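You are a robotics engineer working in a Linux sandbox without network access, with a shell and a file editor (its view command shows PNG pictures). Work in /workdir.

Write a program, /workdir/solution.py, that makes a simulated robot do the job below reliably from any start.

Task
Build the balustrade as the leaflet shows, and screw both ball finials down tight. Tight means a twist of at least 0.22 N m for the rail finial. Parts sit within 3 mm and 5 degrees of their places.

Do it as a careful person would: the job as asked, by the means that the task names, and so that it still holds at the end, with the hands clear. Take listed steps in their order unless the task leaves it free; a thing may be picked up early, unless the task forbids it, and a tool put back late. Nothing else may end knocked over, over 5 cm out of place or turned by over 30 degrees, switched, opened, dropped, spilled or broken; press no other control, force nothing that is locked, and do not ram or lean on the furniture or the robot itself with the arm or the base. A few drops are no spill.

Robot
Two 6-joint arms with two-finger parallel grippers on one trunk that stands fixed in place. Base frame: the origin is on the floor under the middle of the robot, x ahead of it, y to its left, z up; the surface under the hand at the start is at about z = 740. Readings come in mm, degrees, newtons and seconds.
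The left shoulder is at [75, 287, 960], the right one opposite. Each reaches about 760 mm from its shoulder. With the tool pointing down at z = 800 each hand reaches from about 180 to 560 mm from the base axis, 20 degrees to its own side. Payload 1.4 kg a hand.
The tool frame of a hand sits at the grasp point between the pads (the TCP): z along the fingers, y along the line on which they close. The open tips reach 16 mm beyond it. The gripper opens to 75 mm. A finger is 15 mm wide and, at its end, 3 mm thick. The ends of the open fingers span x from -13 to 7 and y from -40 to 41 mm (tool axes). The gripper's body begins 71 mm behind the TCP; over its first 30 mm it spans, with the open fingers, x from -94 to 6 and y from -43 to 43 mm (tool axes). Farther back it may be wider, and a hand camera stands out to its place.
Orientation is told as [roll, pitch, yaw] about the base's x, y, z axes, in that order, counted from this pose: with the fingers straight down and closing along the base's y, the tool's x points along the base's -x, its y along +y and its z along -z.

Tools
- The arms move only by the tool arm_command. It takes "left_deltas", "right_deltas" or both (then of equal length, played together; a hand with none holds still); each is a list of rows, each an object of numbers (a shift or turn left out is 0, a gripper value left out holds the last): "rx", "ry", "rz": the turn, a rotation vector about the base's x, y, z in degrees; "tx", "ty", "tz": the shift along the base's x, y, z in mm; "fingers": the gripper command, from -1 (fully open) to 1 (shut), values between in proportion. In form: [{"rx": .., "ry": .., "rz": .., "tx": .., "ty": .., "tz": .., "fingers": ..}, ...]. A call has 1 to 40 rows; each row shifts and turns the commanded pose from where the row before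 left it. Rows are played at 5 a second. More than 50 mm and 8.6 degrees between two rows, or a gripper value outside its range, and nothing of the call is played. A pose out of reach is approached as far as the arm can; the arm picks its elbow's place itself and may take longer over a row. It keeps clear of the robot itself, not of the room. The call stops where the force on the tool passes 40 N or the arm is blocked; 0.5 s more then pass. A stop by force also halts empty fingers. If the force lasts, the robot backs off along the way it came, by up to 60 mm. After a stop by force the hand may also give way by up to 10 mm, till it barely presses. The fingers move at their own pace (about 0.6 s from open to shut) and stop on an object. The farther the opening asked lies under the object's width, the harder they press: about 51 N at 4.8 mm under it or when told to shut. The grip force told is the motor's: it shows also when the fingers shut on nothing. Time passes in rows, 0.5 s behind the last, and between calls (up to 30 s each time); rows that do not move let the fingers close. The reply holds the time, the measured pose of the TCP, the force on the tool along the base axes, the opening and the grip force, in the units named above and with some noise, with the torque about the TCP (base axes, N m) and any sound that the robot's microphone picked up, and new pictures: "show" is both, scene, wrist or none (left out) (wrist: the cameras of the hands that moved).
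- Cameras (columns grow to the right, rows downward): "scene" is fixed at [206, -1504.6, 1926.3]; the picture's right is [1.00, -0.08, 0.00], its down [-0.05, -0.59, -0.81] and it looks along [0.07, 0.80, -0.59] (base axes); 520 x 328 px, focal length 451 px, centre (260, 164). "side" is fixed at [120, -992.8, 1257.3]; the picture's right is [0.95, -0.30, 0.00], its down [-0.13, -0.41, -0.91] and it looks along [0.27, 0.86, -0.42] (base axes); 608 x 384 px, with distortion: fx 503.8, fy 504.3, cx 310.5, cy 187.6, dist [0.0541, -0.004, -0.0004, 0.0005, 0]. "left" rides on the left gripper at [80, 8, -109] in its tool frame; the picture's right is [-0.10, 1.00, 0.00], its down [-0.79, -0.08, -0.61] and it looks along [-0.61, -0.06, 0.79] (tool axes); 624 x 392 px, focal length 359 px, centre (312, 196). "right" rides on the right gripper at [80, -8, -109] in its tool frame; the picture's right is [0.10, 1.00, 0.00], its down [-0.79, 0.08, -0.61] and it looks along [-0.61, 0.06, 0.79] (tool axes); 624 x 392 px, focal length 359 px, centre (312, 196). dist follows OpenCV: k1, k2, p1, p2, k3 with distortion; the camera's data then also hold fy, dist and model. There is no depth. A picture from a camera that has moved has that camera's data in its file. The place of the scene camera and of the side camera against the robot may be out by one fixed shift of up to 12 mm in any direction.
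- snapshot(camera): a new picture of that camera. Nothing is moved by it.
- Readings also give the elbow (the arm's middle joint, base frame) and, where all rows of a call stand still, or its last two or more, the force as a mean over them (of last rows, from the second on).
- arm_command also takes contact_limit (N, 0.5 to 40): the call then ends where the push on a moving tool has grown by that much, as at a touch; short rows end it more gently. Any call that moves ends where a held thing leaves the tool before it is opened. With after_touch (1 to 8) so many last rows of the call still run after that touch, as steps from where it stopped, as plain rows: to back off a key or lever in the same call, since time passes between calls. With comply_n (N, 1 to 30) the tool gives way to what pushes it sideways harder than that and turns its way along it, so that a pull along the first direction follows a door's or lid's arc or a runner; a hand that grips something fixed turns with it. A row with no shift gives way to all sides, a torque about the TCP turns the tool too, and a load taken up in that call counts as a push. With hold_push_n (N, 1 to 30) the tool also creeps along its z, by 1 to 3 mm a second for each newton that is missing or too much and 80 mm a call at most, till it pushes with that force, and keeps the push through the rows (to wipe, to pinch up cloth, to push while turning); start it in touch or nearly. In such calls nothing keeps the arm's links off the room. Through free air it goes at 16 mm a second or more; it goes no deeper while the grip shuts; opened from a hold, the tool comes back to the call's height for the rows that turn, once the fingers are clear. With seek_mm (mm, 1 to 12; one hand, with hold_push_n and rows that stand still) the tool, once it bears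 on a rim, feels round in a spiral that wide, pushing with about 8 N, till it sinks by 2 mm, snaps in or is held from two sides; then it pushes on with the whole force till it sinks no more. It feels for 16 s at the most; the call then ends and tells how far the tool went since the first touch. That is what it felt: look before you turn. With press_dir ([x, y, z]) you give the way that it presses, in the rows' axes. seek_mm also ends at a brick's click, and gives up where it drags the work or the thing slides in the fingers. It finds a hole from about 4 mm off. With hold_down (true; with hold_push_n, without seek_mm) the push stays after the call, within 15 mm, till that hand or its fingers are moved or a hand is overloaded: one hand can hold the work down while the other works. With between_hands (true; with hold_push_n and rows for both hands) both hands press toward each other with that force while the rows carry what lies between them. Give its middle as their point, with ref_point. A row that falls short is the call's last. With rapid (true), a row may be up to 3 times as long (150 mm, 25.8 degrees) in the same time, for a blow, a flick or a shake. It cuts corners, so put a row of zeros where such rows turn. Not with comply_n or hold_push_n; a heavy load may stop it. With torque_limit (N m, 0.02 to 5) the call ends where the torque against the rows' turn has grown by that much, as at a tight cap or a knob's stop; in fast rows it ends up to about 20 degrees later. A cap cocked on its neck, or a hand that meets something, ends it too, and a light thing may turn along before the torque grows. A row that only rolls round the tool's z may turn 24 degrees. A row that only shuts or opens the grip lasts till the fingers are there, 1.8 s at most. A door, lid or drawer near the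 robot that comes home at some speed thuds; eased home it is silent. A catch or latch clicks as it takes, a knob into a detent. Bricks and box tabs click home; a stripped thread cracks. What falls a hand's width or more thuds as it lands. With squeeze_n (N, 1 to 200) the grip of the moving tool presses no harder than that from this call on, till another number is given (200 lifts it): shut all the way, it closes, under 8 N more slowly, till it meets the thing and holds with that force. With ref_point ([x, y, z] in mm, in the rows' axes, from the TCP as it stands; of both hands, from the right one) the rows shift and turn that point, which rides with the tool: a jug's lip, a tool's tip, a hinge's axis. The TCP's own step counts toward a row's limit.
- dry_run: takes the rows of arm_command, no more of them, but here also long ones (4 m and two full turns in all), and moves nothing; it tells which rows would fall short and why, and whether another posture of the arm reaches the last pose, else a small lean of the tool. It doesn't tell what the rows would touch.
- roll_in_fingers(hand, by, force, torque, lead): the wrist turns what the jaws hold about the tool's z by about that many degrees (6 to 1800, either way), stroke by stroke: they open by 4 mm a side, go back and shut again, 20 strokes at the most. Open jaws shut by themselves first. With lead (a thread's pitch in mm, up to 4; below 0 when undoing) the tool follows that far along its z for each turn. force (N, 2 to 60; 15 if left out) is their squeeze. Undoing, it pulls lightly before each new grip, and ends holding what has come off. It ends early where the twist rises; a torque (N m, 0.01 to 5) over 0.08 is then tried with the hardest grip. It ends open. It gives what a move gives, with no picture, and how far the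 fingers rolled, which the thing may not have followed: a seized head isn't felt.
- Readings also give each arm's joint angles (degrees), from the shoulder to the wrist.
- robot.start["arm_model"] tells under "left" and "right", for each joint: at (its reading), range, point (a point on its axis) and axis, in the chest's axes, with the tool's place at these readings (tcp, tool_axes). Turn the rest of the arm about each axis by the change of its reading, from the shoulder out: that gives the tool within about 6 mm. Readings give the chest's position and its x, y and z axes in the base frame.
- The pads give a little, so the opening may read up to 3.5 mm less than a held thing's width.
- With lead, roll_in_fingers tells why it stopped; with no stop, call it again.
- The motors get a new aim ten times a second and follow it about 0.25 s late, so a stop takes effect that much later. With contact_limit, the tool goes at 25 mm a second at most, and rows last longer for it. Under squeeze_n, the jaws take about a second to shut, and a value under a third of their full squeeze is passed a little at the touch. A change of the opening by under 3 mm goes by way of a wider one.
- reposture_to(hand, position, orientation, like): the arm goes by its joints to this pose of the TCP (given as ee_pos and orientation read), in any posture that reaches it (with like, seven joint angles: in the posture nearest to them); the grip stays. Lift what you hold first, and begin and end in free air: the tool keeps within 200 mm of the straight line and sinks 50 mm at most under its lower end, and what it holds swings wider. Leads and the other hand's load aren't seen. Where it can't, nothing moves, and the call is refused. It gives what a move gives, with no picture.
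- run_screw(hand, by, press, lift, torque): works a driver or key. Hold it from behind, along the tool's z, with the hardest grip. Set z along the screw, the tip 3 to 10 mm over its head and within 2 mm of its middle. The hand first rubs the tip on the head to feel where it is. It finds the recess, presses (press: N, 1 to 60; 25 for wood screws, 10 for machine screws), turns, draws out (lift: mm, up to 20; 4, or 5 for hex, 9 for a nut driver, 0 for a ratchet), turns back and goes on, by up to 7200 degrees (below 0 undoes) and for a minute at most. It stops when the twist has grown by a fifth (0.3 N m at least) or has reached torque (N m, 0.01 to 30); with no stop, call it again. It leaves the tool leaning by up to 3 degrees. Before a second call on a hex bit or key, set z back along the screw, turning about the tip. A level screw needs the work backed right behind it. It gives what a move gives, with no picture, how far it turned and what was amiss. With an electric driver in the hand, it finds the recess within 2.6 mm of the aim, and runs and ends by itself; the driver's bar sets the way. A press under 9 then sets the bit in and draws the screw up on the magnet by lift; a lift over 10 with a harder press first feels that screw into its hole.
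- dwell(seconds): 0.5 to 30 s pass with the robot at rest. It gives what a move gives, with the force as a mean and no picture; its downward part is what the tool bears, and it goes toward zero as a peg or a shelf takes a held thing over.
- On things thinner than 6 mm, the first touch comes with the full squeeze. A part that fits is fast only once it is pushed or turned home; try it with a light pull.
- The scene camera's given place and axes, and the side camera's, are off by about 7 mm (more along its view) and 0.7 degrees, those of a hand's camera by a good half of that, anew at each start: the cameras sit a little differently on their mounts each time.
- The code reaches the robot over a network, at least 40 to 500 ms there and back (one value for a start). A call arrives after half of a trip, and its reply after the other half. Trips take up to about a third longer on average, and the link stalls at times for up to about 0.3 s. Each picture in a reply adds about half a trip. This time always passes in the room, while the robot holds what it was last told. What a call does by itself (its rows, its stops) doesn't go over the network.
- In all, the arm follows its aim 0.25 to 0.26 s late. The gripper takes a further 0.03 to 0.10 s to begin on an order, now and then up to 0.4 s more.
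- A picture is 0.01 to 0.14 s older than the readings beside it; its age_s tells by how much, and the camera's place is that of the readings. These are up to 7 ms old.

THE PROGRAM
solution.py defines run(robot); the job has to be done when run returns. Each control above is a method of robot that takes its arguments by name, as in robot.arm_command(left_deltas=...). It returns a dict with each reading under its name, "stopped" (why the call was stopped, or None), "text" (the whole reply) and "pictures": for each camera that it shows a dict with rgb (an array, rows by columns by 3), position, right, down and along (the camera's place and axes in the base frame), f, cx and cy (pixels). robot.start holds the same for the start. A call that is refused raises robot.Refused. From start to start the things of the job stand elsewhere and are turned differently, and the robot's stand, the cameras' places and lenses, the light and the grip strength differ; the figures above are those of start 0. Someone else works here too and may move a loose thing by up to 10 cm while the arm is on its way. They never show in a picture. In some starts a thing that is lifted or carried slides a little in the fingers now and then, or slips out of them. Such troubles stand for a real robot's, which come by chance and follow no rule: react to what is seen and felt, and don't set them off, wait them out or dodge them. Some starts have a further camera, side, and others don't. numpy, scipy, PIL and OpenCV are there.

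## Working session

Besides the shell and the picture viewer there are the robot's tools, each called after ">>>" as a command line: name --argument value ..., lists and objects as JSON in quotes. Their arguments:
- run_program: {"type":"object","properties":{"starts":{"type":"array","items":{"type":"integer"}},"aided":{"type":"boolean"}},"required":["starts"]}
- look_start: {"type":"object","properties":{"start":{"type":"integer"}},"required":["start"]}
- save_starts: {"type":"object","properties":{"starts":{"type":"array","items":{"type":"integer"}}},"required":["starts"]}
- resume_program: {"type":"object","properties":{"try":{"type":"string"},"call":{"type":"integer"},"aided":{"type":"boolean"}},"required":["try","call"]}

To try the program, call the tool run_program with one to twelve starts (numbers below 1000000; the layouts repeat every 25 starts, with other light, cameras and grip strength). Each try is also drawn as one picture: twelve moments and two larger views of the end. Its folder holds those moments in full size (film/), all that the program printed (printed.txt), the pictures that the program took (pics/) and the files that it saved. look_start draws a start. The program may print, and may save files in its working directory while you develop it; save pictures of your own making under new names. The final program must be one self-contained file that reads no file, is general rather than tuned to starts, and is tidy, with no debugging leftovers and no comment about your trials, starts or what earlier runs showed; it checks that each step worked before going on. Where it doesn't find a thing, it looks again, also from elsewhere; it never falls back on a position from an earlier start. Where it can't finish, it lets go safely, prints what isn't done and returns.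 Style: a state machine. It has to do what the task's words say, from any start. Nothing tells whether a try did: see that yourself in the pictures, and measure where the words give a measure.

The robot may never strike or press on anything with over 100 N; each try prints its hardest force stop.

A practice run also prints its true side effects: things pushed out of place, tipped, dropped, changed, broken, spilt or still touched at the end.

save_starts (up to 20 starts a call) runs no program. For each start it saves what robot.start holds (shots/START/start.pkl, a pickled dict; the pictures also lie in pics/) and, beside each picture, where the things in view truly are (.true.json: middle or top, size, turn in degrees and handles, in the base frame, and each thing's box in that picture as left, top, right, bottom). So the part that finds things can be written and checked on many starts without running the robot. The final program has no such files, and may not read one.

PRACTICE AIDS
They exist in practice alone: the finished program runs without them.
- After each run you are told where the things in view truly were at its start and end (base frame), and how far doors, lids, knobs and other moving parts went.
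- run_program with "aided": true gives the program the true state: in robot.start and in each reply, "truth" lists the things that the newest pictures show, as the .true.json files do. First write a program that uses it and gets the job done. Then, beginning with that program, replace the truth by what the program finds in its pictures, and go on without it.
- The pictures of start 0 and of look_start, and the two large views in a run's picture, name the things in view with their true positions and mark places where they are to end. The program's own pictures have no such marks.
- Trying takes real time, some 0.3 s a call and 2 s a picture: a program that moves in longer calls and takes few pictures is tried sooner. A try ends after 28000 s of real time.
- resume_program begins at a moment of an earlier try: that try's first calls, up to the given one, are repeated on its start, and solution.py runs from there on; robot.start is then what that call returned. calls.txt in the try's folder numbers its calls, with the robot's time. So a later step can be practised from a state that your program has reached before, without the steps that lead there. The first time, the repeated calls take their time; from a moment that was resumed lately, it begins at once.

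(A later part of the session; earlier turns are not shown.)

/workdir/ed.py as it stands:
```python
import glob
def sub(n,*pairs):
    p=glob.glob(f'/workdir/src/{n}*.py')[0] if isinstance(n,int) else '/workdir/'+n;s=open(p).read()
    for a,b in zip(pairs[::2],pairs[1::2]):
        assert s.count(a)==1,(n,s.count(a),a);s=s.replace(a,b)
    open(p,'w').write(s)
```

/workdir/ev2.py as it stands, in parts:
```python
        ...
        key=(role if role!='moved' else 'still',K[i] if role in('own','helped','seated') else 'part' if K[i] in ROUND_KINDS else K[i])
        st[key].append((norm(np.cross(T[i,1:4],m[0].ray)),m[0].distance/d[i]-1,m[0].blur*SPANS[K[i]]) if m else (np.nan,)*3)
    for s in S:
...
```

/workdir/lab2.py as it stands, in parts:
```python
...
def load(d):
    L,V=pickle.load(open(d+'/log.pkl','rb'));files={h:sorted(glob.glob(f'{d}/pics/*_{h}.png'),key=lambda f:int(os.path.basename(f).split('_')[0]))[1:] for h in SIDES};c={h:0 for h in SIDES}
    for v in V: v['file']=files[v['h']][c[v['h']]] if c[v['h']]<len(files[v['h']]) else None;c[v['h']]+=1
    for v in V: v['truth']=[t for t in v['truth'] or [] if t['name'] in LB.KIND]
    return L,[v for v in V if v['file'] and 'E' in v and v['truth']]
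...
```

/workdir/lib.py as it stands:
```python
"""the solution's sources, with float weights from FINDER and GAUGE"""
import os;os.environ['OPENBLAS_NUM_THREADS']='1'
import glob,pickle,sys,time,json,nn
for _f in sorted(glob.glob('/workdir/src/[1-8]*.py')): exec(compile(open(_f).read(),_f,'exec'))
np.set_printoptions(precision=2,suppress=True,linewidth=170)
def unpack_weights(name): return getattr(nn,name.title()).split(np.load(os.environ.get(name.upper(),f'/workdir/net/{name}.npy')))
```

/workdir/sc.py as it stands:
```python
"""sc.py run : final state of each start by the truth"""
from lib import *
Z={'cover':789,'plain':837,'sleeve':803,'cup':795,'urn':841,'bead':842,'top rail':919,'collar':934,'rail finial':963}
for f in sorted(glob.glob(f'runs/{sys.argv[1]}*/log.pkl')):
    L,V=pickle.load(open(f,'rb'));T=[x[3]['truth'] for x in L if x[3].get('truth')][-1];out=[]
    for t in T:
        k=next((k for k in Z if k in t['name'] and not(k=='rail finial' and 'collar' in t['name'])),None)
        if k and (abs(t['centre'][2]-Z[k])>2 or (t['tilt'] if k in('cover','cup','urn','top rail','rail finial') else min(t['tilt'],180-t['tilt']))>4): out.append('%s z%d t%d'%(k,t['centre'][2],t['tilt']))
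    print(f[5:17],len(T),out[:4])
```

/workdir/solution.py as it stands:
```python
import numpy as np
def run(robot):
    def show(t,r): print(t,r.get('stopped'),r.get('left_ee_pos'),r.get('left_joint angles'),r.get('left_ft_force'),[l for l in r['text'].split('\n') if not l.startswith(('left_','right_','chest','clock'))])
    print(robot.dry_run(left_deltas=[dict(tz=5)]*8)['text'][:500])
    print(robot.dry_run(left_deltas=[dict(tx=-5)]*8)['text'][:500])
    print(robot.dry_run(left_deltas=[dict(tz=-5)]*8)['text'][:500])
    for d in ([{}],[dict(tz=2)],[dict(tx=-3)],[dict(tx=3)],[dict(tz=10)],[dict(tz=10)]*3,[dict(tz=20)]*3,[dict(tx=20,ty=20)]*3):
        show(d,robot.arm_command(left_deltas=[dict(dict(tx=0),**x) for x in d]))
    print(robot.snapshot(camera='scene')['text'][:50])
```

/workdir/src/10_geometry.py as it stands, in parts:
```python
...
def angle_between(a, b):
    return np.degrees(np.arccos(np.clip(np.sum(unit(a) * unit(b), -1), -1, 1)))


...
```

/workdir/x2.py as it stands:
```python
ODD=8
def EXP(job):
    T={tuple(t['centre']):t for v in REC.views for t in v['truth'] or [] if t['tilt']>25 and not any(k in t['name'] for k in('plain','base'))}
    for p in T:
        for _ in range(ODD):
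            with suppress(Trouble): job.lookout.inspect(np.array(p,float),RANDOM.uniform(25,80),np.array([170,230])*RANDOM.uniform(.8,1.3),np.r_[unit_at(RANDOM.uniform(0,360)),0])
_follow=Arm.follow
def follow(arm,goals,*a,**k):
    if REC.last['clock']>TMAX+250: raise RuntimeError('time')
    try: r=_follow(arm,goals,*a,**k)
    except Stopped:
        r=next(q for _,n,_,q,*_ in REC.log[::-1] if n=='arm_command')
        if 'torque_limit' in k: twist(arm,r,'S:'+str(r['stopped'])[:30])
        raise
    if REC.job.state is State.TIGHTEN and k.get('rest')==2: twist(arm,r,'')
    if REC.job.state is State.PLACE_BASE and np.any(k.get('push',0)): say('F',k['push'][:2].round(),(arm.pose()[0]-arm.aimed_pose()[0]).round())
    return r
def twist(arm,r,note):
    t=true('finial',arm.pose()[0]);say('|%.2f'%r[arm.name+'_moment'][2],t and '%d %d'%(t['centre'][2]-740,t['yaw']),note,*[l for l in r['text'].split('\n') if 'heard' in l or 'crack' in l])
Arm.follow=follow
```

```bash
cd /workdir && python3 - <<'EOF'
from ed import sub
sub('ev2.py',"        st[key].append(","        if K[i]=='tip' and abs(T[i,4:7]@e['up'])<.3: key=(key[0],'lyingtip');m and st[key[0],'l-axis'].append((angle_between(m[0].axis,T[i,4:7]),0,0))\n        st[key].append(")
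EOF
sleep 110; tail -1 net/g8.log net/f6.log; export OPENBLAS_NUM_THREADS=1; (FINDER=net/f5.npy GAUGE=net/g6.npy python3 ev2.py lab/hold/*.ix > /tmp/e_old.txt &) ; FINDER=net/f6.npy GAUGE=net/g8.npy python3 ev2.py lab/hold/*.ix > /tmp/e_new.txt; sleep 8; paste -d'\n' /tmp/e_old.txt /tmp/e_new.txt; grep -n FINDER lib.py
```

```text
helped  l-axis   n    6 found 1.00  off 21.0 p90 30.6  dist% +0.0 sd 0.0 blur 0.0
helped  l-axis   n    9 found 1.00  off 16.6 p90 20.8  dist% +0.0 sd 0.0 blur 0.0
helped  lyingtip n    9 found 0.67  off 0.7 p90 1.6  dist% +5.1 sd 4.3 blur 0.8
helped  lyingtip n    9 found 1.00  off 0.8 p90 1.2  dist% +1.8 sd 4.5 blur 0.7
helped  tip      n    2 found 0.50  off 1.1 p90 1.1  dist% +8.1 sd 0.0 blur 0.5
helped  tip      n    2 found 0.50  off 1.0 p90 1.0  dist% -0.7 sd 0.0 blur 0.6
own     bead     n    1 found 1.00  off 0.5 p90 0.5  dist% -0.3 sd 0.0 blur 0.4
own     bead     n    1 found 1.00  off 0.2 p90 0.2  dist% -0.4 sd 0.0 blur 0.4
own     cover    n    3 found 1.00  off 1.6 p90 1.8  dist% -1.7 sd 0.9 blur 0.7
own     cover    n    3 found 1.00  off 1.1 p90 1.1  dist% -1.0 sd 1.4 blur 0.7
own     l-axis   n    4 found 1.00  off 9.3 p90 29.7  dist% +0.0 sd 0.0 blur 0.0
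own     l-axis   n   10 found 1.00  off 4.3 p90 5.8  dist% +0.0 sd 0.0 blur 0.0
own     lyingtip n   11 found 0.36  off 1.2 p90 1.7  dist% +9.3 sd 11.9 blur 1.0
own     lyingtip n   11 found 0.91  off 1.1 p90 3.4  dist% +5.0 sd 10.0 blur 1.4
own     tip      n    1 found 1.00  off 2.4 p90 2.4  dist% -0.7 sd 0.0 blur 0.7
own     tip      n    1 found 1.00  off 1.6 p90 1.6  dist% +0.9 sd 0.0 blur 0.8
seated  cover    n   24 found 0.96  off 0.8 p90 1.9  dist% -0.9 sd 4.3 blur 0.6
seated  cover    n   24 found 0.96  off 1.0 p90 2.0  dist% -1.2 sd 3.4 blur 0.7
seated  tip      n   11 found 0.82  off 0.6 p90 1.0  dist% +5.6 sd 3.6 blur 0.4
seated  tip      n   11 found 0.73  off 0.7 p90 1.2  dist% +6.2 sd 6.8 blur 0.3
still   eye      n   82 found 0.93  off 0.6 p90 1.3  dist% +0.8 sd 3.8 blur 0.5
still   eye      n   82 found 0.93  off 0.7 p90 1.3  dist% +2.1 sd 5.1 blur 0.5
still   hole     n  110 found 0.96  off 0.3 p90 0.6  dist% +1.2 sd 9.6 blur 0.3
still   hole     n  110 found 0.96  off 0.3 p90 0.7  dist% +1.3 sd 7.2 blur 0.3
still   l-axis   n  104 found 1.00  off 17.6 p90 39.0  dist% +0.0 sd 0.0 blur 0.0
still   l-axis   n  140 found 1.00  off 4.8 p90 13.6  dist% +0.0 sd 0.0 blur 0.0
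still   lyingtip n  146 found 0.71  off 1.2 p90 2.6  dist% +3.6 sd 9.3 blur 0.8
still   lyingtip n  146 found 0.96  off 0.8 p90 1.7  dist% +0.2 sd 6.4 blur 0.6
still   part     n  274 found 0.96  off 0.5 p90 1.3  dist% +1.3 sd 4.7 blur 0.5
still   part     n  274 found 0.96  off 0.5 p90 1.6  dist% +1.5 sd 4.3 blur 0.5
still   shoulder n   50 found 0.86  off 0.5 p90 2.0  dist% +3.7 sd 9.1 blur 0.5
still   shoulder n   50 found 0.90  off 0.6 p90 2.3  dist% +2.8 sd 6.3 blur 0.5
still   stud     n   43 found 0.88  off 0.4 p90 1.2  dist% -0.8 sd 7.8 blur 0.3
still   stud     n   43 found 0.88  off 0.3 p90 1.3  dist% +0.2 sd 6.0 blur 0.4
still   tip      n   49 found 0.94  off 0.3 p90 1.0  dist% +2.0 sd 5.6 blur 0.3
still   tip      n   49 found 0.94  off 0.4 p90 1.0  dist% +0.7 sd 4.3 blur 0.3
324 false {'stud': 43, 'tip': 9, 'cover': 4, 'finial': 2, 'sleeve': 22, 'cup': 1, 'eye': 4, 'collar': 2, 'urn': 3, 'bead': 1, 'hole': 1}
324 false {'eye': 4, 'tip': 20, 'shoulder': 3, 'cover': 4, 'finial': 1, 'stud': 5, 'collar': 3, 'bead': 1, 'sleeve': 1}
1:"""the solution's sources, with float weights from FINDER and GAUGE"""tail: option used in invalid context -- 1
```

```bash
cd /workdir && export OPENBLAS_NUM_THREADS=1; FINDER=net/f6.npy GAUGE=net/g8.npy python3 ev2.py lab/hold/*.ix | tail -1; cat > /tmp/c.py <<'EOF'
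import pickle,cv2,numpy as np
B=pickle.load(open('/tmp/bad.pkl','rb'));im=np.zeros((128*4,128*10,3),'B')
for n,(f,c,k,ray,d,q) in enumerate(B[:40]):
    a=cv2.copyMakeBorder(cv2.imread(f),64,64,64,64,0);u=(ray[:2]/ray[2]*359.4+[311.5,195.5]).astype(int)+64;p=cv2.resize(a[u[1]-32:u[1]+32,u[0]-32:u[0]+32],(128,128),interpolation=cv2.INTER_CUBIC);cv2.circle(p,(64,64),3,(255,0,255),1);cv2.putText(p,'%s %.1f %d'%(k,q,d),(2,12),0,.42,(0,255,0));im[n//10*128:,n%10*128:][:128,:128]=p
cv2.imwrite('v/t.png',im)
EOF
python3 /tmp/c.py
```

```text
324 false {'eye': 4, 'tip': 20, 'shoulder': 3, 'cover': 4, 'finial': 1, 'stud': 5, 'collar': 3, 'bead': 1, 'sleeve': 1}
```

View /workdir/v/t.png

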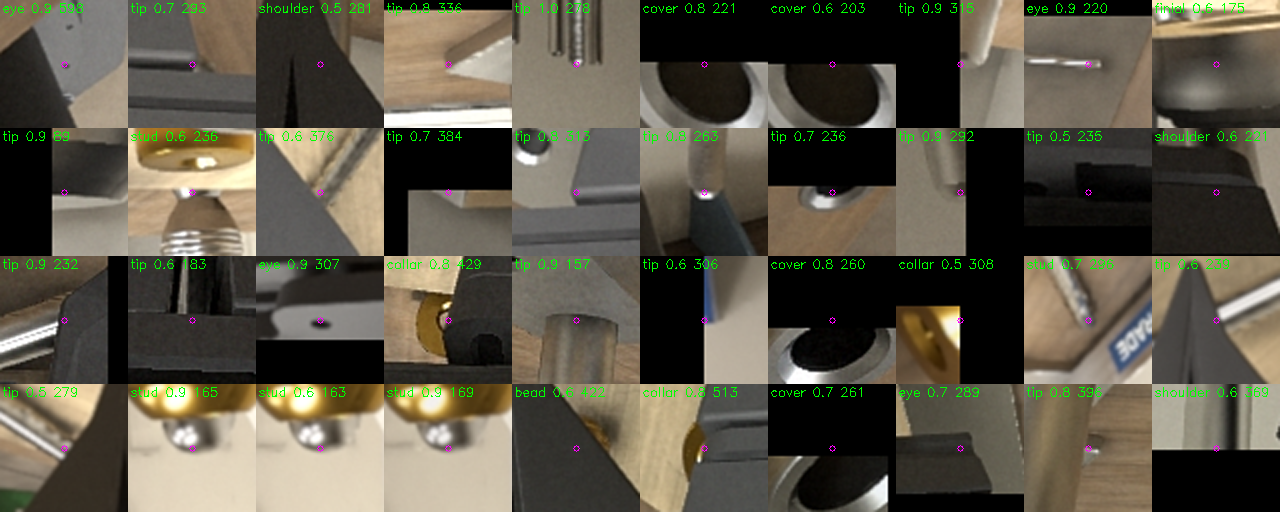

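```bash
cd /workdir && ln -sf f6.npy net/finder.npy && ln -sf g8.npy net/gauge.npy && cp solution.py /tmp/prev.py && python3 build.py dev x2.py ODD=0 MAXT=15 TMAX=3300
```

```text
632722 chars
```

>>> run_program --starts '[414,418,421,424,425,426,427,428,430,432,433,458]' --aided true

```text
start 414: the program ran to its end; ended at 1958 s after 777 calls; force stops 0; side effects: none; picture: runs/028_start414/film.png
truly, at the start (base frame, mm): balustrade base middle [412.0, 392.0, 844.0], turned -135.0 degrees; post foot cover middle [328.0, 574.0, 749.0], turned -140.0 degrees; post foot cover middle [57.0, 550.0, 756.0], turned 31.0 degrees; plain baluster middle [195.0, 595.0, 837.0], turned -39.0 degrees; plain baluster middle [242.0, 557.0, 837.0], turned -39.0 degrees; plain baluster middle [288.0, 519.0, 837.0], turned -39.0 degrees; baluster sleeve middle [139.0, 585.0, 778.0], turned -161.0 degrees; baluster cup middle [272.0, 658.0, 755.0], turned -87.0 degrees; baluster sleeve middle [522.0, 307.0, 763.0], turned 98.0 degrees; baluster bead middle [664.0, 234.0, 760.0], turned -52.0 degrees; baluster bead middle [704.0, -73.0, 756.0], turned -61.0 degrees; slim urn middle [623.0, -28.0, 786.0], turned 160.0 degrees; top rail middle [297.0, 128.0, 749.0], turned -46.0 degrees; finial collar middle [470.0, 11.0, 761.0], turned -45.0 degrees; finial collar middle [513.0, 177.0, 746.0], turned -87.0 degrees; rail finial middle [506.0, 63.0, 778.0], turned -45.0 degrees
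truly, at the end (base frame, mm): balustrade base middle [412.0, 392.0, 844.0], turned -135.0 degrees; post foot cover middle [323.0, 304.0, 789.0], turned -71.0 degrees; post foot cover middle [500.0, 480.0, 789.0], turned -63.0 degrees; plain baluster middle [454.0, 434.0, 837.0], turned -68.0 degrees; plain baluster middle [411.0, 392.0, 837.0], turned -68.0 degrees; plain baluster middle [369.0, 349.0, 837.0], turned -76.0 degrees; baluster sleeve middle [454.0, 434.0, 803.0], turned 148.0 degrees; baluster cup middle [411.0, 392.0, 795.0], turned -126.0 degrees; baluster sleeve middle [368.0, 350.0, 803.0], turned -50.0 degrees; baluster bead middle [453.0, 434.0, 842.0], turned 99.0 degrees; baluster bead middle [368.0, 349.0, 842.0], turned -117.0 degrees; slim urn middle [411.0, 391.0, 841.0], turned 180.0 degrees; top rail middle [411.0, 391.0, 919.0], turned -135.0 degrees; finial collar middle [322.0, 303.0, 934.0], turned 35.0 degrees; finial collar middle [501.0, 479.0, 934.0], turned 89.0 degrees; rail finial middle [323.0, 304.0, 963.0], turned 32.0 degrees
filled 18 troubles 2 cpu 45

start 418: the program ran to its end; ended at 1823 s after 740 calls; force stops 0; side effects: none; picture: runs/028_start418/film.png
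truly, at the start (base frame, mm): balustrade base middle [504.0, 26.0, 844.0], turned 172.0 degrees; post foot cover middle [526.0, 339.0, 749.0], turned 125.0 degrees; post foot cover middle [235.0, 377.0, 764.0], turned 65.0 degrees; plain baluster middle [460.0, 375.0, 837.0], turned -90.0 degrees; plain baluster middle [460.0, 315.0, 837.0], turned -90.0 degrees; plain baluster middle [460.0, 255.0, 837.0], turned -90.0 degrees; baluster sleeve middle [458.0, 450.0, 763.0], turned 120.0 degrees; baluster cup middle [305.0, 265.0, 770.0], turned -144.0 degrees; baluster sleeve middle [411.0, 357.0, 778.0], turned -94.0 degrees; baluster bead middle [455.0, -394.0, 771.0], turned 49.0 degrees; baluster bead middle [324.0, -366.0, 771.0], turned 20.0 degrees; slim urn middle [535.0, -245.0, 761.0], turned -114.0 degrees; top rail middle [285.0, 5.0, 771.0], turned -96.0 degrees; finial collar middle [240.0, -225.0, 761.0], turned -90.0 degrees; finial collar middle [219.0, -443.0, 746.0], turned 80.0 degrees; rail finial middle [393.0, -201.0, 778.0], turned -171.0 degrees
truly, at the end (base frame, mm): balustrade base middle [520.0, 127.0, 844.0], turned -152.0 degrees; post foot cover middle [409.0, 68.0, 789.0], turned 165.0 degrees; post foot cover middle [630.0, 187.0, 789.0], turned -39.0 degrees; plain baluster middle [467.0, 99.0, 837.0], turned -111.0 degrees; plain baluster middle [573.0, 156.0, 837.0], turned -98.0 degrees; plain baluster middle [520.0, 127.0, 837.0], turned -87.0 degrees; baluster sleeve middle [572.0, 155.0, 803.0], turned 101.0 degrees; baluster cup middle [519.0, 127.0, 795.0], turned -127.0 degrees; baluster sleeve middle [467.0, 98.0, 803.0], turned -113.0 degrees; baluster bead middle [573.0, 156.0, 842.0], turned 66.0 degrees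; baluster bead middle [467.0, 98.0, 842.0], turned 72.0 degrees; slim urn middle [519.0, 128.0, 841.0], turned -97.0 degrees; top rail middle [519.0, 128.0, 919.0], turned 28.0 degrees; finial collar middle [630.0, 187.0, 934.0], turned 46.0 degrees; finial collar middle [410.0, 68.0, 934.0], turned 132.0 degrees; rail finial middle [630.0, 187.0, 963.0], turned -90.0 degrees
filled 18 troubles 0 cpu 41

start 421: the program ran to its end; ended at 2285 s after 900 calls; force stops 0; side effects: none; picture: runs/028_start421/film.png
truly, at the start (base frame, mm): balustrade base middle [702.0, 96.0, 844.0], turned 168.0 degrees; post foot cover middle [507.0, 317.0, 764.0], turned 74.0 degrees; post foot cover middle [627.0, 449.0, 749.0], turned -130.0 degrees; plain baluster middle [560.0, 475.0, 837.0], turned -90.0 degrees; plain baluster middle [560.0, 415.0, 837.0], turned -90.0 degrees; plain baluster middle [560.0, 355.0, 837.0], turned -90.0 degrees; baluster sleeve middle [258.0, 426.0, 751.0], turned 89.0 degrees; baluster cup middle [468.0, 581.0, 755.0], turned 156.0 degrees; baluster sleeve middle [406.0, 363.0, 778.0], turned -142.0 degrees; baluster bead middle [594.0, -257.0, 756.0], turned 119.0 degrees; baluster bead middle [279.0, -99.0, 771.0], turned -45.0 degrees; slim urn middle [317.0, -305.0, 786.0], turned 52.0 degrees; top rail middle [360.0, 114.0, 771.0], turned -90.0 degrees; finial collar middle [296.0, 137.0, 746.0], turned -156.0 degrees; finial collar middle [416.0, -366.0, 746.0], turned 13.0 degrees; rail finial middle [434.0, 31.0, 763.0], turned 125.0 degrees
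truly, at the end (base frame, mm): balustrade base middle [513.0, 111.0, 844.0], turned -94.0 degrees; post foot cover middle [522.0, 236.0, 789.0], turned 52.0 degrees; post foot cover middle [504.0, -13.0, 789.0], turned -120.0 degrees; plain baluster middle [513.0, 111.0, 837.0], turned -121.0 degrees; plain baluster middle [517.0, 171.0, 837.0], turned -117.0 degrees; plain baluster middle [509.0, 52.0, 837.0], turned -135.0 degrees; baluster sleeve middle [518.0, 171.0, 803.0], turned 101.0 degrees; baluster cup middle [513.0, 111.0, 795.0], turned 49.0 degrees; baluster sleeve middle [509.0, 52.0, 803.0], turned -128.0 degrees; baluster bead middle [509.0, 52.0, 842.0], turned 169.0 degrees; baluster bead middle [518.0, 171.0, 842.0], turned 42.0 degrees; slim urn middle [514.0, 112.0, 841.0], turned 113.0 degrees; top rail middle [513.0, 112.0, 919.0], turned 86.0 degrees; finial collar middle [521.0, 236.0, 934.0], turned -76.0 degrees; finial collar middle [504.0, -14.0, 934.0], turned 52.0 degrees; rail finial middle [504.0, -13.0, 963.0], turned -167.0 degrees
filled 18 troubles 2 cpu 74

start 424: the program ran to its end; ended at 1963 s after 688 calls; force stops 0; side effects: none; picture: runs/028_start424/film.png
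truly, at the start (base frame, mm): balustrade base middle [589.0, -84.0, 844.0], turned -17.0 degrees; post foot cover middle [513.0, 364.0, 757.0], turned 121.0 degrees; post foot cover middle [357.0, 255.0, 764.0], turned -122.0 degrees; plain baluster middle [510.0, 286.0, 837.0], turned -97.0 degrees; plain baluster middle [502.0, 227.0, 837.0], turned -97.0 degrees; plain baluster middle [494.0, 167.0, 837.0], turned -97.0 degrees; baluster sleeve middle [267.0, 311.0, 778.0], turned -178.0 degrees; baluster cup middle [352.0, 342.0, 770.0], turned -17.0 degrees; baluster sleeve middle [240.0, -124.0, 763.0], turned 7.0 degrees; baluster bead middle [452.0, -452.0, 771.0], turned -35.0 degrees; baluster bead middle [370.0, -550.0, 756.0], turned -178.0 degrees; slim urn middle [557.0, -336.0, 786.0], turned 158.0 degrees; top rail middle [310.0, -90.0, 771.0], turned -90.0 degrees; finial collar middle [305.0, -320.0, 761.0], turned -90.0 degrees; finial collar middle [429.0, -547.0, 746.0], turned -140.0 degrees; rail finial middle [373.0, -161.0, 763.0], turned -67.0 degrees
truly, at the end (base frame, mm): balustrade base middle [510.0, -49.0, 844.0], turned -38.0 degrees; post foot cover middle [608.0, -126.0, 789.0], turned 67.0 degrees; post foot cover middle [411.0, 29.0, 789.0], turned -53.0 degrees; plain baluster middle [557.0, -86.0, 837.0], turned -75.0 degrees; plain baluster middle [510.0, -49.0, 837.0], turned -111.0 degrees; plain baluster middle [463.0, -12.0, 837.0], turned -77.0 degrees; baluster sleeve middle [462.0, -12.0, 803.0], turned 156.0 degrees; baluster cup middle [510.0, -49.0, 795.0], turned -43.0 degrees; baluster sleeve middle [557.0, -86.0, 803.0], turned -104.0 degrees; baluster bead middle [557.0, -86.0, 842.0], turned 71.0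 degrees; baluster bead middle [462.0, -12.0, 842.0], turned -133.0 degrees; slim urn middle [510.0, -48.0, 841.0], turned -145.0 degrees; top rail middle [510.0, -50.0, 919.0], turned -39.0 degrees; finial collar middle [412.0, 28.0, 934.0], turned -176.0 degrees; finial collar middle [608.0, -126.0, 934.0], turned -155.0 degrees; rail finial middle [412.0, 28.0, 963.0], turned 13.0 degrees
filled 18 troubles 0 cpu 39

start 425: the program ran to its end; ended at 1478 s after 594 calls; force stops 0; side effects: none; picture: runs/028_start425/film.png
truly, at the start (base frame, mm): balustrade base middle [389.0, -48.0, 844.0], turned 93.0 degrees; post foot cover middle [319.0, 243.0, 764.0], turned 120.0 degrees; plain baluster middle [454.0, 360.0, 837.0], turned -85.0 degrees; plain baluster middle [459.0, 300.0, 837.0], turned -85.0 degrees; plain baluster middle [464.0, 240.0, 837.0], turned -85.0 degrees; baluster sleeve middle [558.0, 90.0, 763.0], turned -72.0 degrees; baluster cup middle [313.0, 430.0, 755.0], turned -69.0 degrees; baluster sleeve middle [184.0, -18.0, 763.0], turned -103.0 degrees; baluster bead middle [522.0, -15.0, 756.0], turned -40.0 degrees; baluster bead middle [493.0, -277.0, 771.0], turned 75.0 degrees; slim urn middle [482.0, -354.0, 786.0], turned 59.0 degrees; top rail middle [258.0, -14.0, 771.0], turned -84.0 degrees; finial collar middle [240.0, -275.0, 761.0], turned -90.0 degrees; finial collar middle [240.0, -345.0, 761.0], turned -90.0 degrees; rail finial middle [367.0, -490.0, 763.0], turned -150.0 degrees; rail finial middle [233.0, -403.0, 778.0], turned 115.0 degrees
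truly, at the end (base frame, mm): balustrade base middle [389.0, -49.0, 844.0], turned 93.0 degrees; post foot cover middle [396.0, -173.0, 789.0], turned 29.0 degrees; plain baluster middle [389.0, -49.0, 837.0], turned -99.0 degrees; plain baluster middle [386.0, 11.0, 837.0], turned -100.0 degrees; plain baluster middle [392.0, -109.0, 837.0], turned -138.0 degrees; baluster sleeve middle [386.0, 11.0, 803.0], turned -99.0 degrees; baluster bead middle [385.0, 11.0, 842.0], turned -78.0 degrees; baluster bead middle [392.0, -108.0, 842.0], turned 120.0 degrees; slim urn middle [388.0, -48.0, 841.0], turned -14.0 degrees; top rail middle [389.0, -49.0, 919.0], turned -87.0 degrees; finial collar middle [382.0, 76.0, 934.0], turned 63.0 degrees; finial collar middle [395.0, -173.0, 934.0], turned -177.0 degrees; rail finial middle [395.0, -173.0, 963.0], turned -16.0 degrees; rail finial middle [382.0, 76.0, 963.0], turned -72.0 degrees
filled 18 troubles 1 cpu 32

start 426: the program ran to its end; ended at 1821 s after 675 calls; force stops 0; side effects: none; picture: runs/028_start426/film.png
truly, at the start (base frame, mm): balustrade base middle [467.0, -37.0, 844.0], turned -89.0 degrees; post foot cover middle [275.0, 304.0, 764.0], turned -20.0 degrees; post foot cover middle [497.0, 197.0, 749.0], turned 14.0 degrees; plain baluster middle [440.0, 343.0, 837.0], turned -94.0 degrees; plain baluster middle [436.0, 283.0, 837.0], turned -94.0 degrees; plain baluster middle [432.0, 223.0, 837.0], turned -94.0 degrees; baluster sleeve middle [378.0, 175.0, 778.0], turned 1.0 degrees; baluster cup middle [372.0, 420.0, 762.0], turned 48.0 degrees; baluster sleeve middle [216.0, 114.0, 763.0], turned -1.0 degrees; baluster bead middle [448.0, -305.0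, 771.0], turned -16.0 degrees; baluster bead middle [380.0, -504.0, 756.0], turned -44.0 degrees; slim urn middle [489.0, -407.0, 786.0], turned -147.0 degrees; top rail middle [260.0, -40.0, 771.0], turned -90.0 degrees; finial collar middle [240.0, -275.0, 761.0], turned -90.0 degrees; finial collar middle [343.0, -104.0, 746.0], turned -174.0 degrees; rail finial middle [339.0, -316.0, 778.0], turned 73.0 degrees
truly, at the end (base frame, mm): balustrade base middle [471.0, -33.0, 844.0], turned -91.0 degrees; post foot cover middle [474.0, 91.0, 789.0], turned 44.0 degrees; post foot cover middle [468.0, -158.0, 789.0], turned -157.0 degrees; plain baluster middle [471.0, -33.0, 837.0], turned -99.0 degrees; plain baluster middle [473.0, 27.0, 837.0], turned -65.0 degrees; plain baluster middle [470.0, -93.0, 837.0], turned -148.0 degrees; baluster sleeve middle [473.0, 27.0, 803.0], turned -66.0 degrees; baluster cup middle [471.0, -34.0, 795.0], turned -95.0 degrees; baluster bead middle [470.0, -94.0, 842.0], turned 37.0 degrees; baluster bead middle [473.0, 27.0, 842.0], turned 114.0 degrees; slim urn middle [471.0, -34.0, 841.0], turned 157.0 degrees; top rail middle [471.0, -34.0, 919.0], turned -91.0 degrees; finial collar middle [469.0, -158.0, 934.0], turned 131.0 degrees; finial collar middle [474.0, 91.0, 934.0], turned -169.0 degrees; rail finial middle [474.0, 92.0, 963.0], turned -158.0 degrees; rail finial middle [469.0, -158.0, 963.0], turned 139.0 degrees
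filled 18 troubles 1 cpu 38

start 427: the program ran to its end; ended at 1554 s after 597 calls; force stops 0; side effects: none; picture: runs/028_start427/film.png
truly, at the start (base frame, mm): balustrade base middle [514.0, -38.0, 844.0], turned -91.0 degrees; post foot cover middle [586.0, 258.0, 749.0], turned -110.0 degrees; post foot cover middle [386.0, 70.0, 749.0], turned -48.0 degrees; plain baluster middle [498.0, 355.0, 837.0], turned -88.0 degrees; plain baluster middle [500.0, 295.0, 837.0], turned -88.0 degrees; plain baluster middle [502.0, 235.0, 837.0], turned -88.0 degrees; baluster sleeve middle [578.0, 327.0, 763.0], turned 2.0 degrees; baluster cup middle [410.0, 273.0, 770.0], turned -93.0 degrees; baluster sleeve middle [315.0, 194.0, 778.0], turned 123.0 degrees; baluster bead middle [378.0, -191.0, 756.0], turned 163.0 degrees; baluster bead middle [578.0, -364.0, 756.0], turned -78.0 degrees; slim urn middle [371.0, -274.0, 786.0], turned 13.0 degrees; top rail middle [303.0, -28.0, 771.0], turned -89.0 degrees; finial collar middle [369.0, -50.0, 746.0], turned -81.0 degrees; finial collar middle [381.0, -134.0, 746.0], turned -89.0 degrees; rail finial middle [301.0, -364.0, 778.0], turned 162.0 degrees
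truly, at the end (base frame, mm): balustrade base middle [499.0, -40.0, 844.0], turned -97.0 degrees; post foot cover middle [516.0, 84.0, 789.0], turned -67.0 degrees; post foot cover middle [484.0, -164.0, 789.0], turned -87.0 degrees; plain baluster middle [507.0, 19.0, 837.0], turned -88.0 degrees; plain baluster middle [499.0, -41.0, 837.0], turned -136.0 degrees; plain baluster middle [492.0, -100.0, 837.0], turned -138.0 degrees; baluster sleeve middle [491.0, -100.0, 803.0], turned -35.0 degrees; baluster cup middle [500.0, -41.0, 795.0], turned -180.0 degrees; baluster sleeve middle [508.0, 19.0, 803.0], turned 13.0 degrees; baluster bead middle [491.0, -100.0, 842.0], turned -174.0 degrees; baluster bead middle [508.0, 19.0, 842.0], turned -20.0 degrees; slim urn middle [500.0, -41.0, 841.0], turned 47.0 degrees; top rail middle [500.0, -41.0, 919.0], turned -98.0 degrees; finial collar middle [516.0, 84.0, 934.0], turned -82.0 degrees; finial collar middle [484.0, -164.0, 934.0], turned 17.0 degrees; rail finial middle [516.0, 83.0, 963.0], turned 179.0 degrees
filled 18 troubles 0 cpu 35

start 428: the program ran to its end; ended at 1755 s after 641 calls; force stops 0; side effects: none; picture: runs/028_start428/film.png
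truly, at the start (base frame, mm): balustrade base middle [450.0, 10.0, 844.0], turned -90.0 degrees; post foot cover middle [268.0, 270.0, 764.0], turned -66.0 degrees; post foot cover middle [253.0, 496.0, 749.0], turned 52.0 degrees; plain baluster middle [430.0, 404.0, 837.0], turned -90.0 degrees; plain baluster middle [430.0, 344.0, 837.0], turned -90.0 degrees; plain baluster middle [430.0, 284.0, 837.0], turned -90.0 degrees; baluster sleeve middle [551.0, 262.0, 763.0], turned -18.0 degrees; baluster cup middle [347.0, -1.0, 755.0], turned -25.0 degrees; baluster sleeve middle [333.0, 171.0, 763.0], turned -128.0 degrees; baluster bead middle [200.0, -363.0, 771.0], turned 126.0 degrees; baluster bead middle [291.0, -325.0, 771.0], turned 71.0 degrees; slim urn middle [557.0, 7.0, 771.0], turned -77.0 degrees; top rail middle [253.0, 9.0, 771.0], turned -87.0 degrees; finial collar middle [226.0, -220.0, 761.0], turned -91.0 degrees; finial collar middle [263.0, -445.0, 746.0], turned -15.0 degrees; rail finial middle [373.0, -431.0, 763.0], turned -32.0 degrees
truly, at the end (base frame, mm): balustrade base middle [449.0, 10.0, 844.0], turned -90.0 degrees; post foot cover middle [449.0, 135.0, 789.0], turned 96.0 degrees; post foot cover middle [449.0, -114.0, 789.0], turned -108.0 degrees; plain baluster middle [449.0, 70.0, 837.0], turned -72.0 degrees; plain baluster middle [449.0, -50.0, 837.0], turned -155.0 degrees; plain baluster middle [449.0, 10.0, 837.0], turned 179.0 degrees; baluster sleeve middle [449.0, -51.0, 803.0], turned -60.0 degrees; baluster cup middle [449.0, 9.0, 795.0], turned 62.0 degrees; baluster sleeve middle [449.0, 70.0, 803.0], turned 154.0 degrees; baluster bead middle [448.0, 70.0, 842.0], turned -96.0 degrees; baluster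 bead middle [448.0, -51.0, 842.0], turned 52.0 degrees; slim urn middle [449.0, 9.0, 841.0], turned 2.0 degrees; top rail middle [448.0, 10.0, 919.0], turned -90.0 degrees; finial collar middle [450.0, 135.0, 934.0], turned -37.0 degrees; finial collar middle [448.0, -115.0, 934.0], turned 14.0 degrees; rail finial middle [449.0, -115.0, 963.0], turned 112.0 degrees
filled 18 troubles 1 cpu 42

start 430: the program ran to its end; ended at 1956 s after 669 calls; force stops 0; side effects: none; picture: runs/028_start430/film.png
truly, at the start (base frame, mm): balustrade base middle [512.0, -145.0, 844.0], turned -93.0 degrees; post foot cover middle [383.0, 156.0, 764.0], turned -19.0 degrees; post foot cover middle [315.0, 317.0, 749.0], turned 70.0 degrees; plain baluster middle [508.0, 213.0, 837.0], turned -93.0 degrees; plain baluster middle [505.0, 153.0, 837.0], turned -93.0 degrees; plain baluster middle [503.0, 93.0, 837.0], turned -93.0 degrees; baluster sleeve middle [258.0, -18.0, 763.0], turned 169.0 degrees; baluster cup middle [407.0, 307.0, 758.0], turned 178.0 degrees; baluster sleeve middle [503.0, 47.0, 778.0], turned -172.0 degrees; baluster bead middle [468.0, -344.0, 771.0], turned 172.0 degrees; baluster bead middle [375.0, -597.0, 756.0], turned -57.0 degrees; slim urn middle [443.0, -640.0, 771.0], turned -127.0 degrees; top rail middle [319.0, -148.0, 771.0], turned -92.0 degrees; finial collar middle [290.0, -375.0, 761.0], turned -90.0 degrees; finial collar middle [394.0, -265.0, 746.0], turned 176.0 degrees; rail finial middle [542.0, -524.0, 778.0], turned 37.0 degrees
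truly, at the end (base frame, mm): balustrade base middle [510.0, -145.0, 844.0], turned -94.0 degrees; post foot cover middle [502.0, -270.0, 789.0], turned -64.0 degrees; post foot cover middle [518.0, -20.0, 789.0], turned 96.0 degrees; plain baluster middle [515.0, -85.0, 837.0], turned -139.0 degrees; plain baluster middle [510.0, -145.0, 837.0], turned -137.0 degrees; plain baluster middle [507.0, -204.0, 837.0], turned -161.0 degrees; baluster sleeve middle [507.0, -204.0, 803.0], turned 99.0 degrees; baluster cup middle [510.0, -144.0, 795.0], turned -5.0 degrees; baluster sleeve middle [514.0, -85.0, 803.0], turned -121.0 degrees; baluster bead middle [506.0, -204.0, 842.0], turned -149.0 degrees; baluster bead middle [514.0, -85.0, 842.0], turned 4.0 degrees; slim urn middle [510.0, -144.0, 841.0], turned -9.0 degrees; top rail middle [510.0, -145.0, 919.0], turned 86.0 degrees; finial collar middle [518.0, -20.0, 934.0], turned 68.0 degrees; finial collar middle [502.0, -269.0, 934.0], turned -49.0 degrees; rail finial middle [519.0, -20.0, 963.0], turned 104.0 degrees
filled 18 troubles 0 cpu 47

start 432: the program ran to its end; ended at 844 s after 344 calls; force stops 0; side effects: none; picture: runs/028_start432/film.png
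truly, at the start (base frame, mm): balustrade base middle [500.0, 60.0, 844.0], turned -90.0 degrees; post foot cover middle [371.0, 531.0, 749.0], turned -112.0 degrees; post foot cover middle [373.0, 308.0, 764.0], turned -3.0 degrees; plain baluster middle [510.0, 425.0, 837.0], turned -90.0 degrees; plain baluster middle [510.0, 365.0, 837.0], turned -90.0 degrees; plain baluster middle [510.0, 305.0, 837.0], turned -90.0 degrees; baluster sleeve middle [405.0, 124.0, 763.0], turned 174.0 degrees; baluster cup middle [394.0, 207.0, 755.0], turned 18.0 degrees; baluster sleeve middle [380.0, 47.0, 763.0], turned -93.0 degrees; baluster bead middle [363.0, -174.0, 771.0], turned -98.0 degrees; baluster bead middle [480.0, -150.0, 771.0], turned -157.0 degrees; slim urn middle [515.0, -343.0, 786.0], turned 26.0 degrees; top rail middle [311.0, 77.0, 771.0], turned -89.0 degrees; finial collar middle [350.0, -405.0, 746.0], turned 36.0 degrees; finial collar middle [290.0, -245.0, 761.0], turned -90.0 degrees; rail finial middle [238.0, -322.0, 763.0], turned -173.0 degrees
truly, at the end (base frame, mm): balustrade base middle [479.0, 61.0, 844.0], turned -98.0 degrees; post foot cover middle [496.0, 184.0, 789.0], turned -16.0 degrees; post foot cover middle [461.0, -63.0, 789.0], turned -99.0 degrees; plain baluster middle [491.0, 6.0, 786.0], turned -103.0 degrees; plain baluster middle [479.0, 61.0, 837.0], turned -92.0 degrees; plain baluster middle [487.0, 120.0, 837.0], turned -128.0 degrees; baluster sleeve middle [405.0, 124.0, 763.0], turned 174.0 degrees; baluster cup middle [394.0, 207.0, 755.0], turned 18.0 degrees; baluster sleeve middle [380.0, 47.0, 763.0], turned -93.0 degrees; baluster bead middle [363.0, -174.0, 771.0], turned -98.0 degrees; baluster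 bead middle [480.0, -150.0, 771.0], turned -157.0 degrees; slim urn middle [515.0, -343.0, 786.0], turned 26.0 degrees; top rail middle [311.0, 77.0, 771.0], turned -89.0 degrees; finial collar middle [350.0, -405.0, 746.0], turned 36.0 degrees; finial collar middle [290.0, -245.0, 761.0], turned -90.0 degrees; rail finial middle [238.0, -322.0, 763.0], turned -173.0 degrees
filled 4 troubles 7 cpu 27

start 433: the program ran to its end; ended at 1069 s after 421 calls; force stops 0; side effects: none; picture: runs/028_start433/film.png
truly, at the start (base frame, mm): balustrade base middle [665.0, 35.0, 844.0], turned -25.0 degrees; post foot cover middle [675.0, 258.0, 757.0], turned 104.0 degrees; post foot cover middle [382.0, 481.0, 749.0], turned -136.0 degrees; plain baluster middle [625.0, 371.0, 837.0], turned -95.0 degrees; plain baluster middle [620.0, 311.0, 837.0], turned -95.0 degrees; plain baluster middle [614.0, 251.0, 837.0], turned -95.0 degrees; baluster sleeve middle [520.0, 234.0, 778.0], turned 59.0 degrees; baluster cup middle [442.0, 386.0, 770.0], turned -149.0 degrees; baluster sleeve middle [349.0, -14.0, 763.0], turned 161.0 degrees; baluster bead middle [487.0, -159.0, 756.0], turned 15.0 degrees; baluster bead middle [556.0, -373.0, 771.0], turned -49.0 degrees; slim urn middle [452.0, -467.0, 771.0], turned -7.0 degrees; top rail middle [422.0, -11.0, 771.0], turned -89.0 degrees; finial collar middle [390.0, -452.0, 746.0], turned -13.0 degrees; finial collar middle [390.0, -295.0, 761.0], turned -90.0 degrees; rail finial middle [364.0, -390.0, 778.0], turned -84.0 degrees
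truly, at the end (base frame, mm): balustrade base middle [511.0, 41.0, 844.0], turned -82.0 degrees; post foot cover middle [682.0, 176.0, 749.0], turned 95.0 degrees; post foot cover middle [529.0, -82.0, 789.0], turned 118.0 degrees; plain baluster middle [625.0, 376.0, 837.0], turned -95.0 degrees; plain baluster middle [414.0, 293.0, 761.0], turned -2.0 degrees; plain baluster middle [398.0, 282.0, 761.0], turned 180.0 degrees; baluster sleeve middle [520.0, 239.0, 778.0], turned 59.0 degrees; baluster cup middle [442.0, 391.0, 770.0], turned -149.0 degrees; baluster sleeve middle [349.0, -14.0, 763.0], turned 161.0 degrees; baluster bead middle [461.0, -241.0, 771.0], turned -69.0 degrees; baluster bead middle [556.0, -373.0, 771.0], turned -49.0 degrees; slim urn middle [452.0, -467.0, 771.0], turned -7.0 degrees; top rail middle [420.0, -10.0, 771.0], turned -88.0 degrees; finial collar middle [390.0, -452.0, 746.0], turned -13.0 degrees; finial collar middle [390.0, -295.0, 761.0], turned -90.0 degrees; rail finial middle [364.0, -390.0, 778.0], turned -84.0 degrees
filled 1 troubles 9 cpu 99

start 458: the program ran to its end; ended at 2665 s after 1009 calls; force stops 0; side effects: none; picture: runs/028_start458/film.png
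truly, at the start (base frame, mm): balustrade base middle [665.0, 35.0, 844.0], turned -25.0 degrees; post foot cover middle [675.0, 258.0, 757.0], turned 104.0 degrees; post foot cover middle [382.0, 481.0, 749.0], turned -136.0 degrees; plain baluster middle [625.0, 371.0, 837.0], turned -95.0 degrees; plain baluster middle [620.0, 311.0, 837.0], turned -95.0 degrees; plain baluster middle [614.0, 251.0, 837.0], turned -95.0 degrees; baluster sleeve middle [520.0, 234.0, 778.0], turned 59.0 degrees; baluster cup middle [442.0, 386.0, 770.0], turned -149.0 degrees; baluster sleeve middle [349.0, -14.0, 763.0], turned 161.0 degrees; baluster bead middle [487.0, -159.0, 756.0], turned 15.0 degrees; baluster bead middle [556.0, -373.0, 771.0], turned -49.0 degrees; slim urn middle [452.0, -467.0, 771.0], turned -7.0 degrees; top rail middle [422.0, -11.0, 771.0], turned -89.0 degrees; finial collar middle [390.0, -452.0, 746.0], turned -13.0 degrees; finial collar middle [390.0, -295.0, 761.0], turned -90.0 degrees; rail finial middle [364.0, -390.0, 778.0], turned -84.0 degrees
truly, at the end (base frame, mm): balustrade base middle [534.0, 37.0, 844.0], turned -68.0 degrees; post foot cover middle [487.0, 153.0, 789.0], turned 82.0 degrees; post foot cover middle [581.0, -80.0, 789.0], turned 4.0 degrees; plain baluster middle [557.0, -19.0, 837.0], turned -116.0 degrees; plain baluster middle [534.0, 37.0, 837.0], turned -91.0 degrees; plain baluster middle [512.0, 92.0, 837.0], turned 104.0 degrees; baluster sleeve middle [512.0, 92.0, 803.0], turned -176.0 degrees; baluster cup middle [534.0, 37.0, 795.0], turned 154.0 degrees; baluster sleeve middle [557.0, -19.0, 803.0], turned -173.0 degrees; baluster bead middle [513.0, 92.0, 842.0], turned -53.0 degrees; baluster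 bead middle [557.0, -18.0, 842.0], turned -33.0 degrees; slim urn middle [535.0, 37.0, 841.0], turned 8.0 degrees; top rail middle [535.0, 36.0, 919.0], turned -68.0 degrees; finial collar middle [488.0, 153.0, 934.0], turned -9.0 degrees; finial collar middle [581.0, -80.0, 934.0], turned -74.0 degrees; rail finial middle [488.0, 153.0, 963.0], turned -135.0 degrees
filled 18 troubles 3 cpu 120
```

```bash
cd /workdir; python3 sc.py 028 | cut -c1-220; cut -c1-260 runs/028_start432/dev.txt
```

```text
028_start414 16 []
028_start418 16 []
028_start421 16 []
028_start424 16 []
028_start425 16 []
028_start426 16 []
028_start427 16 []
028_start428 16 []
028_start430 16 []
028_start432 16 ['plain z786 t90', 'sleeve z763 t0', 'cup z755 t0', 'sleeve z763 t0']
028_start433 16 ['cover z749 t0', 'plain z761 t90', 'plain z761 t90', 'sleeve z778 t0']
028_start458 16 []
144/55 PICK cover L-35 [370. 530. 749.] t0  e [ 0.3 -1.2  0.1] gap 48.4
172/66 FIT x-125 drop30 load [ 2.   0.1 11.3] e [-0.8 -0.7 -0.3] seen [0] entry true [-1.  1.] z183 t1 rel true [ 0. -1.] z77 t1
179/68 CHECK look True 49.0 t0 true [ 0. -1.] z49 t0 Step 2: the cover is in place.
202/79 PICK cover L55 [373. 307. 764.] t0  e [-1.3  0.4  0. ] gap 48.6
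231/92 FIT x125 drop15 load [ 2.5  0.1 10.9] e [-0.8  0.7 -0.4] seen [0] entry true [2. 1.] z185 t0 rel true [ 0. -0.] z62 t1
235/94 CHECK look True 48.4 t0 true [ 0. -0.] z49 t0 Step 2: the cover is in place.
257/103 PICK rod L50 [509. 365. 837.] t0  e [-0.5 -0.2 -0. ] gap 10.7
298/117 FIT x0 drop0 load [33.5 -0.  29.7] e [ 1.2 -0.3  0.3] seen [-1, 0] entry true [ 2. -2.] z126 t1 rel true [0. 0.] z97 t0
301/119 CHECK look True 95.9 t0 true [0. 0.] z97 t0 Step 3: the rod is in place.
323/128 PICK rod L50 [509. 305. 837.] t0  e [-1.4  1.  -0.3] gap 10.9
363/142 FIT x-60 drop0 load [31.2  0.1 29. ] e [-1.1  0.6  0.1] seen [-1, 0] entry  rel true [0. 1.] z97 t1
367/144 CHECK look True 96.9 t0 true [0. 0.] z97 t0 Step 3: the rod is in place.
394/154 PICK rod L50 [509. 425. 837.] t0  e [-1.  -0.2 -0.2] gap 10.7
425/165 FIT x60 drop0 load [34.3 -0.  29.7] e [0.  0.1 0.3] seen [-1, 0] entry  rel true [ 0. -0.] z97 t0
442/173 CHECK look False None true [ 0. -0.] z97 t0 Trouble: the rod is not seen to be in its seat.
512/203 PICK rod L45 [502.  34. 849.] t25  e [  1.5 -26.5  12.3] gap 11.2
550/219 FIT x60 drop0 load [31.1  0.9 31.5] e [-31.7  12.6  -5.7] seen [-1, 0] entry  rel 
567/227 CHECK look False None true [-7.2 19.5] z46 t90 Trouble: the rod is not seen to be in its seat.
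627/249 PICK rod R-50 [492.   8. 791.] t86  Trouble: the fingers do not get round the rod.
672/268 PICK rod R-50 [491.   6. 787.] t89  Trouble: the fingers do not get round the rod.
715/287 PICK rod R-50 [491.   6. 787.] t89  Trouble: the fingers do not get round the rod.
761/306 PICK rod R-50 [491.   6. 787.] t89  Trouble: the fingers do not get round the rod.
804/325 PICK rod R-50 [491.   6. 787.] t89  Trouble: the fingers do not get round the rod.
843/344 FINISH Not done: step 3, the rod is not in place. Not done: step 4, the cup is not in place. Not done: step 4, the sleeve is not in place. Not done: step 4, the sleeve is not in place. Not done: step 5, the urn is not in place. Not done: step 5, the be
```

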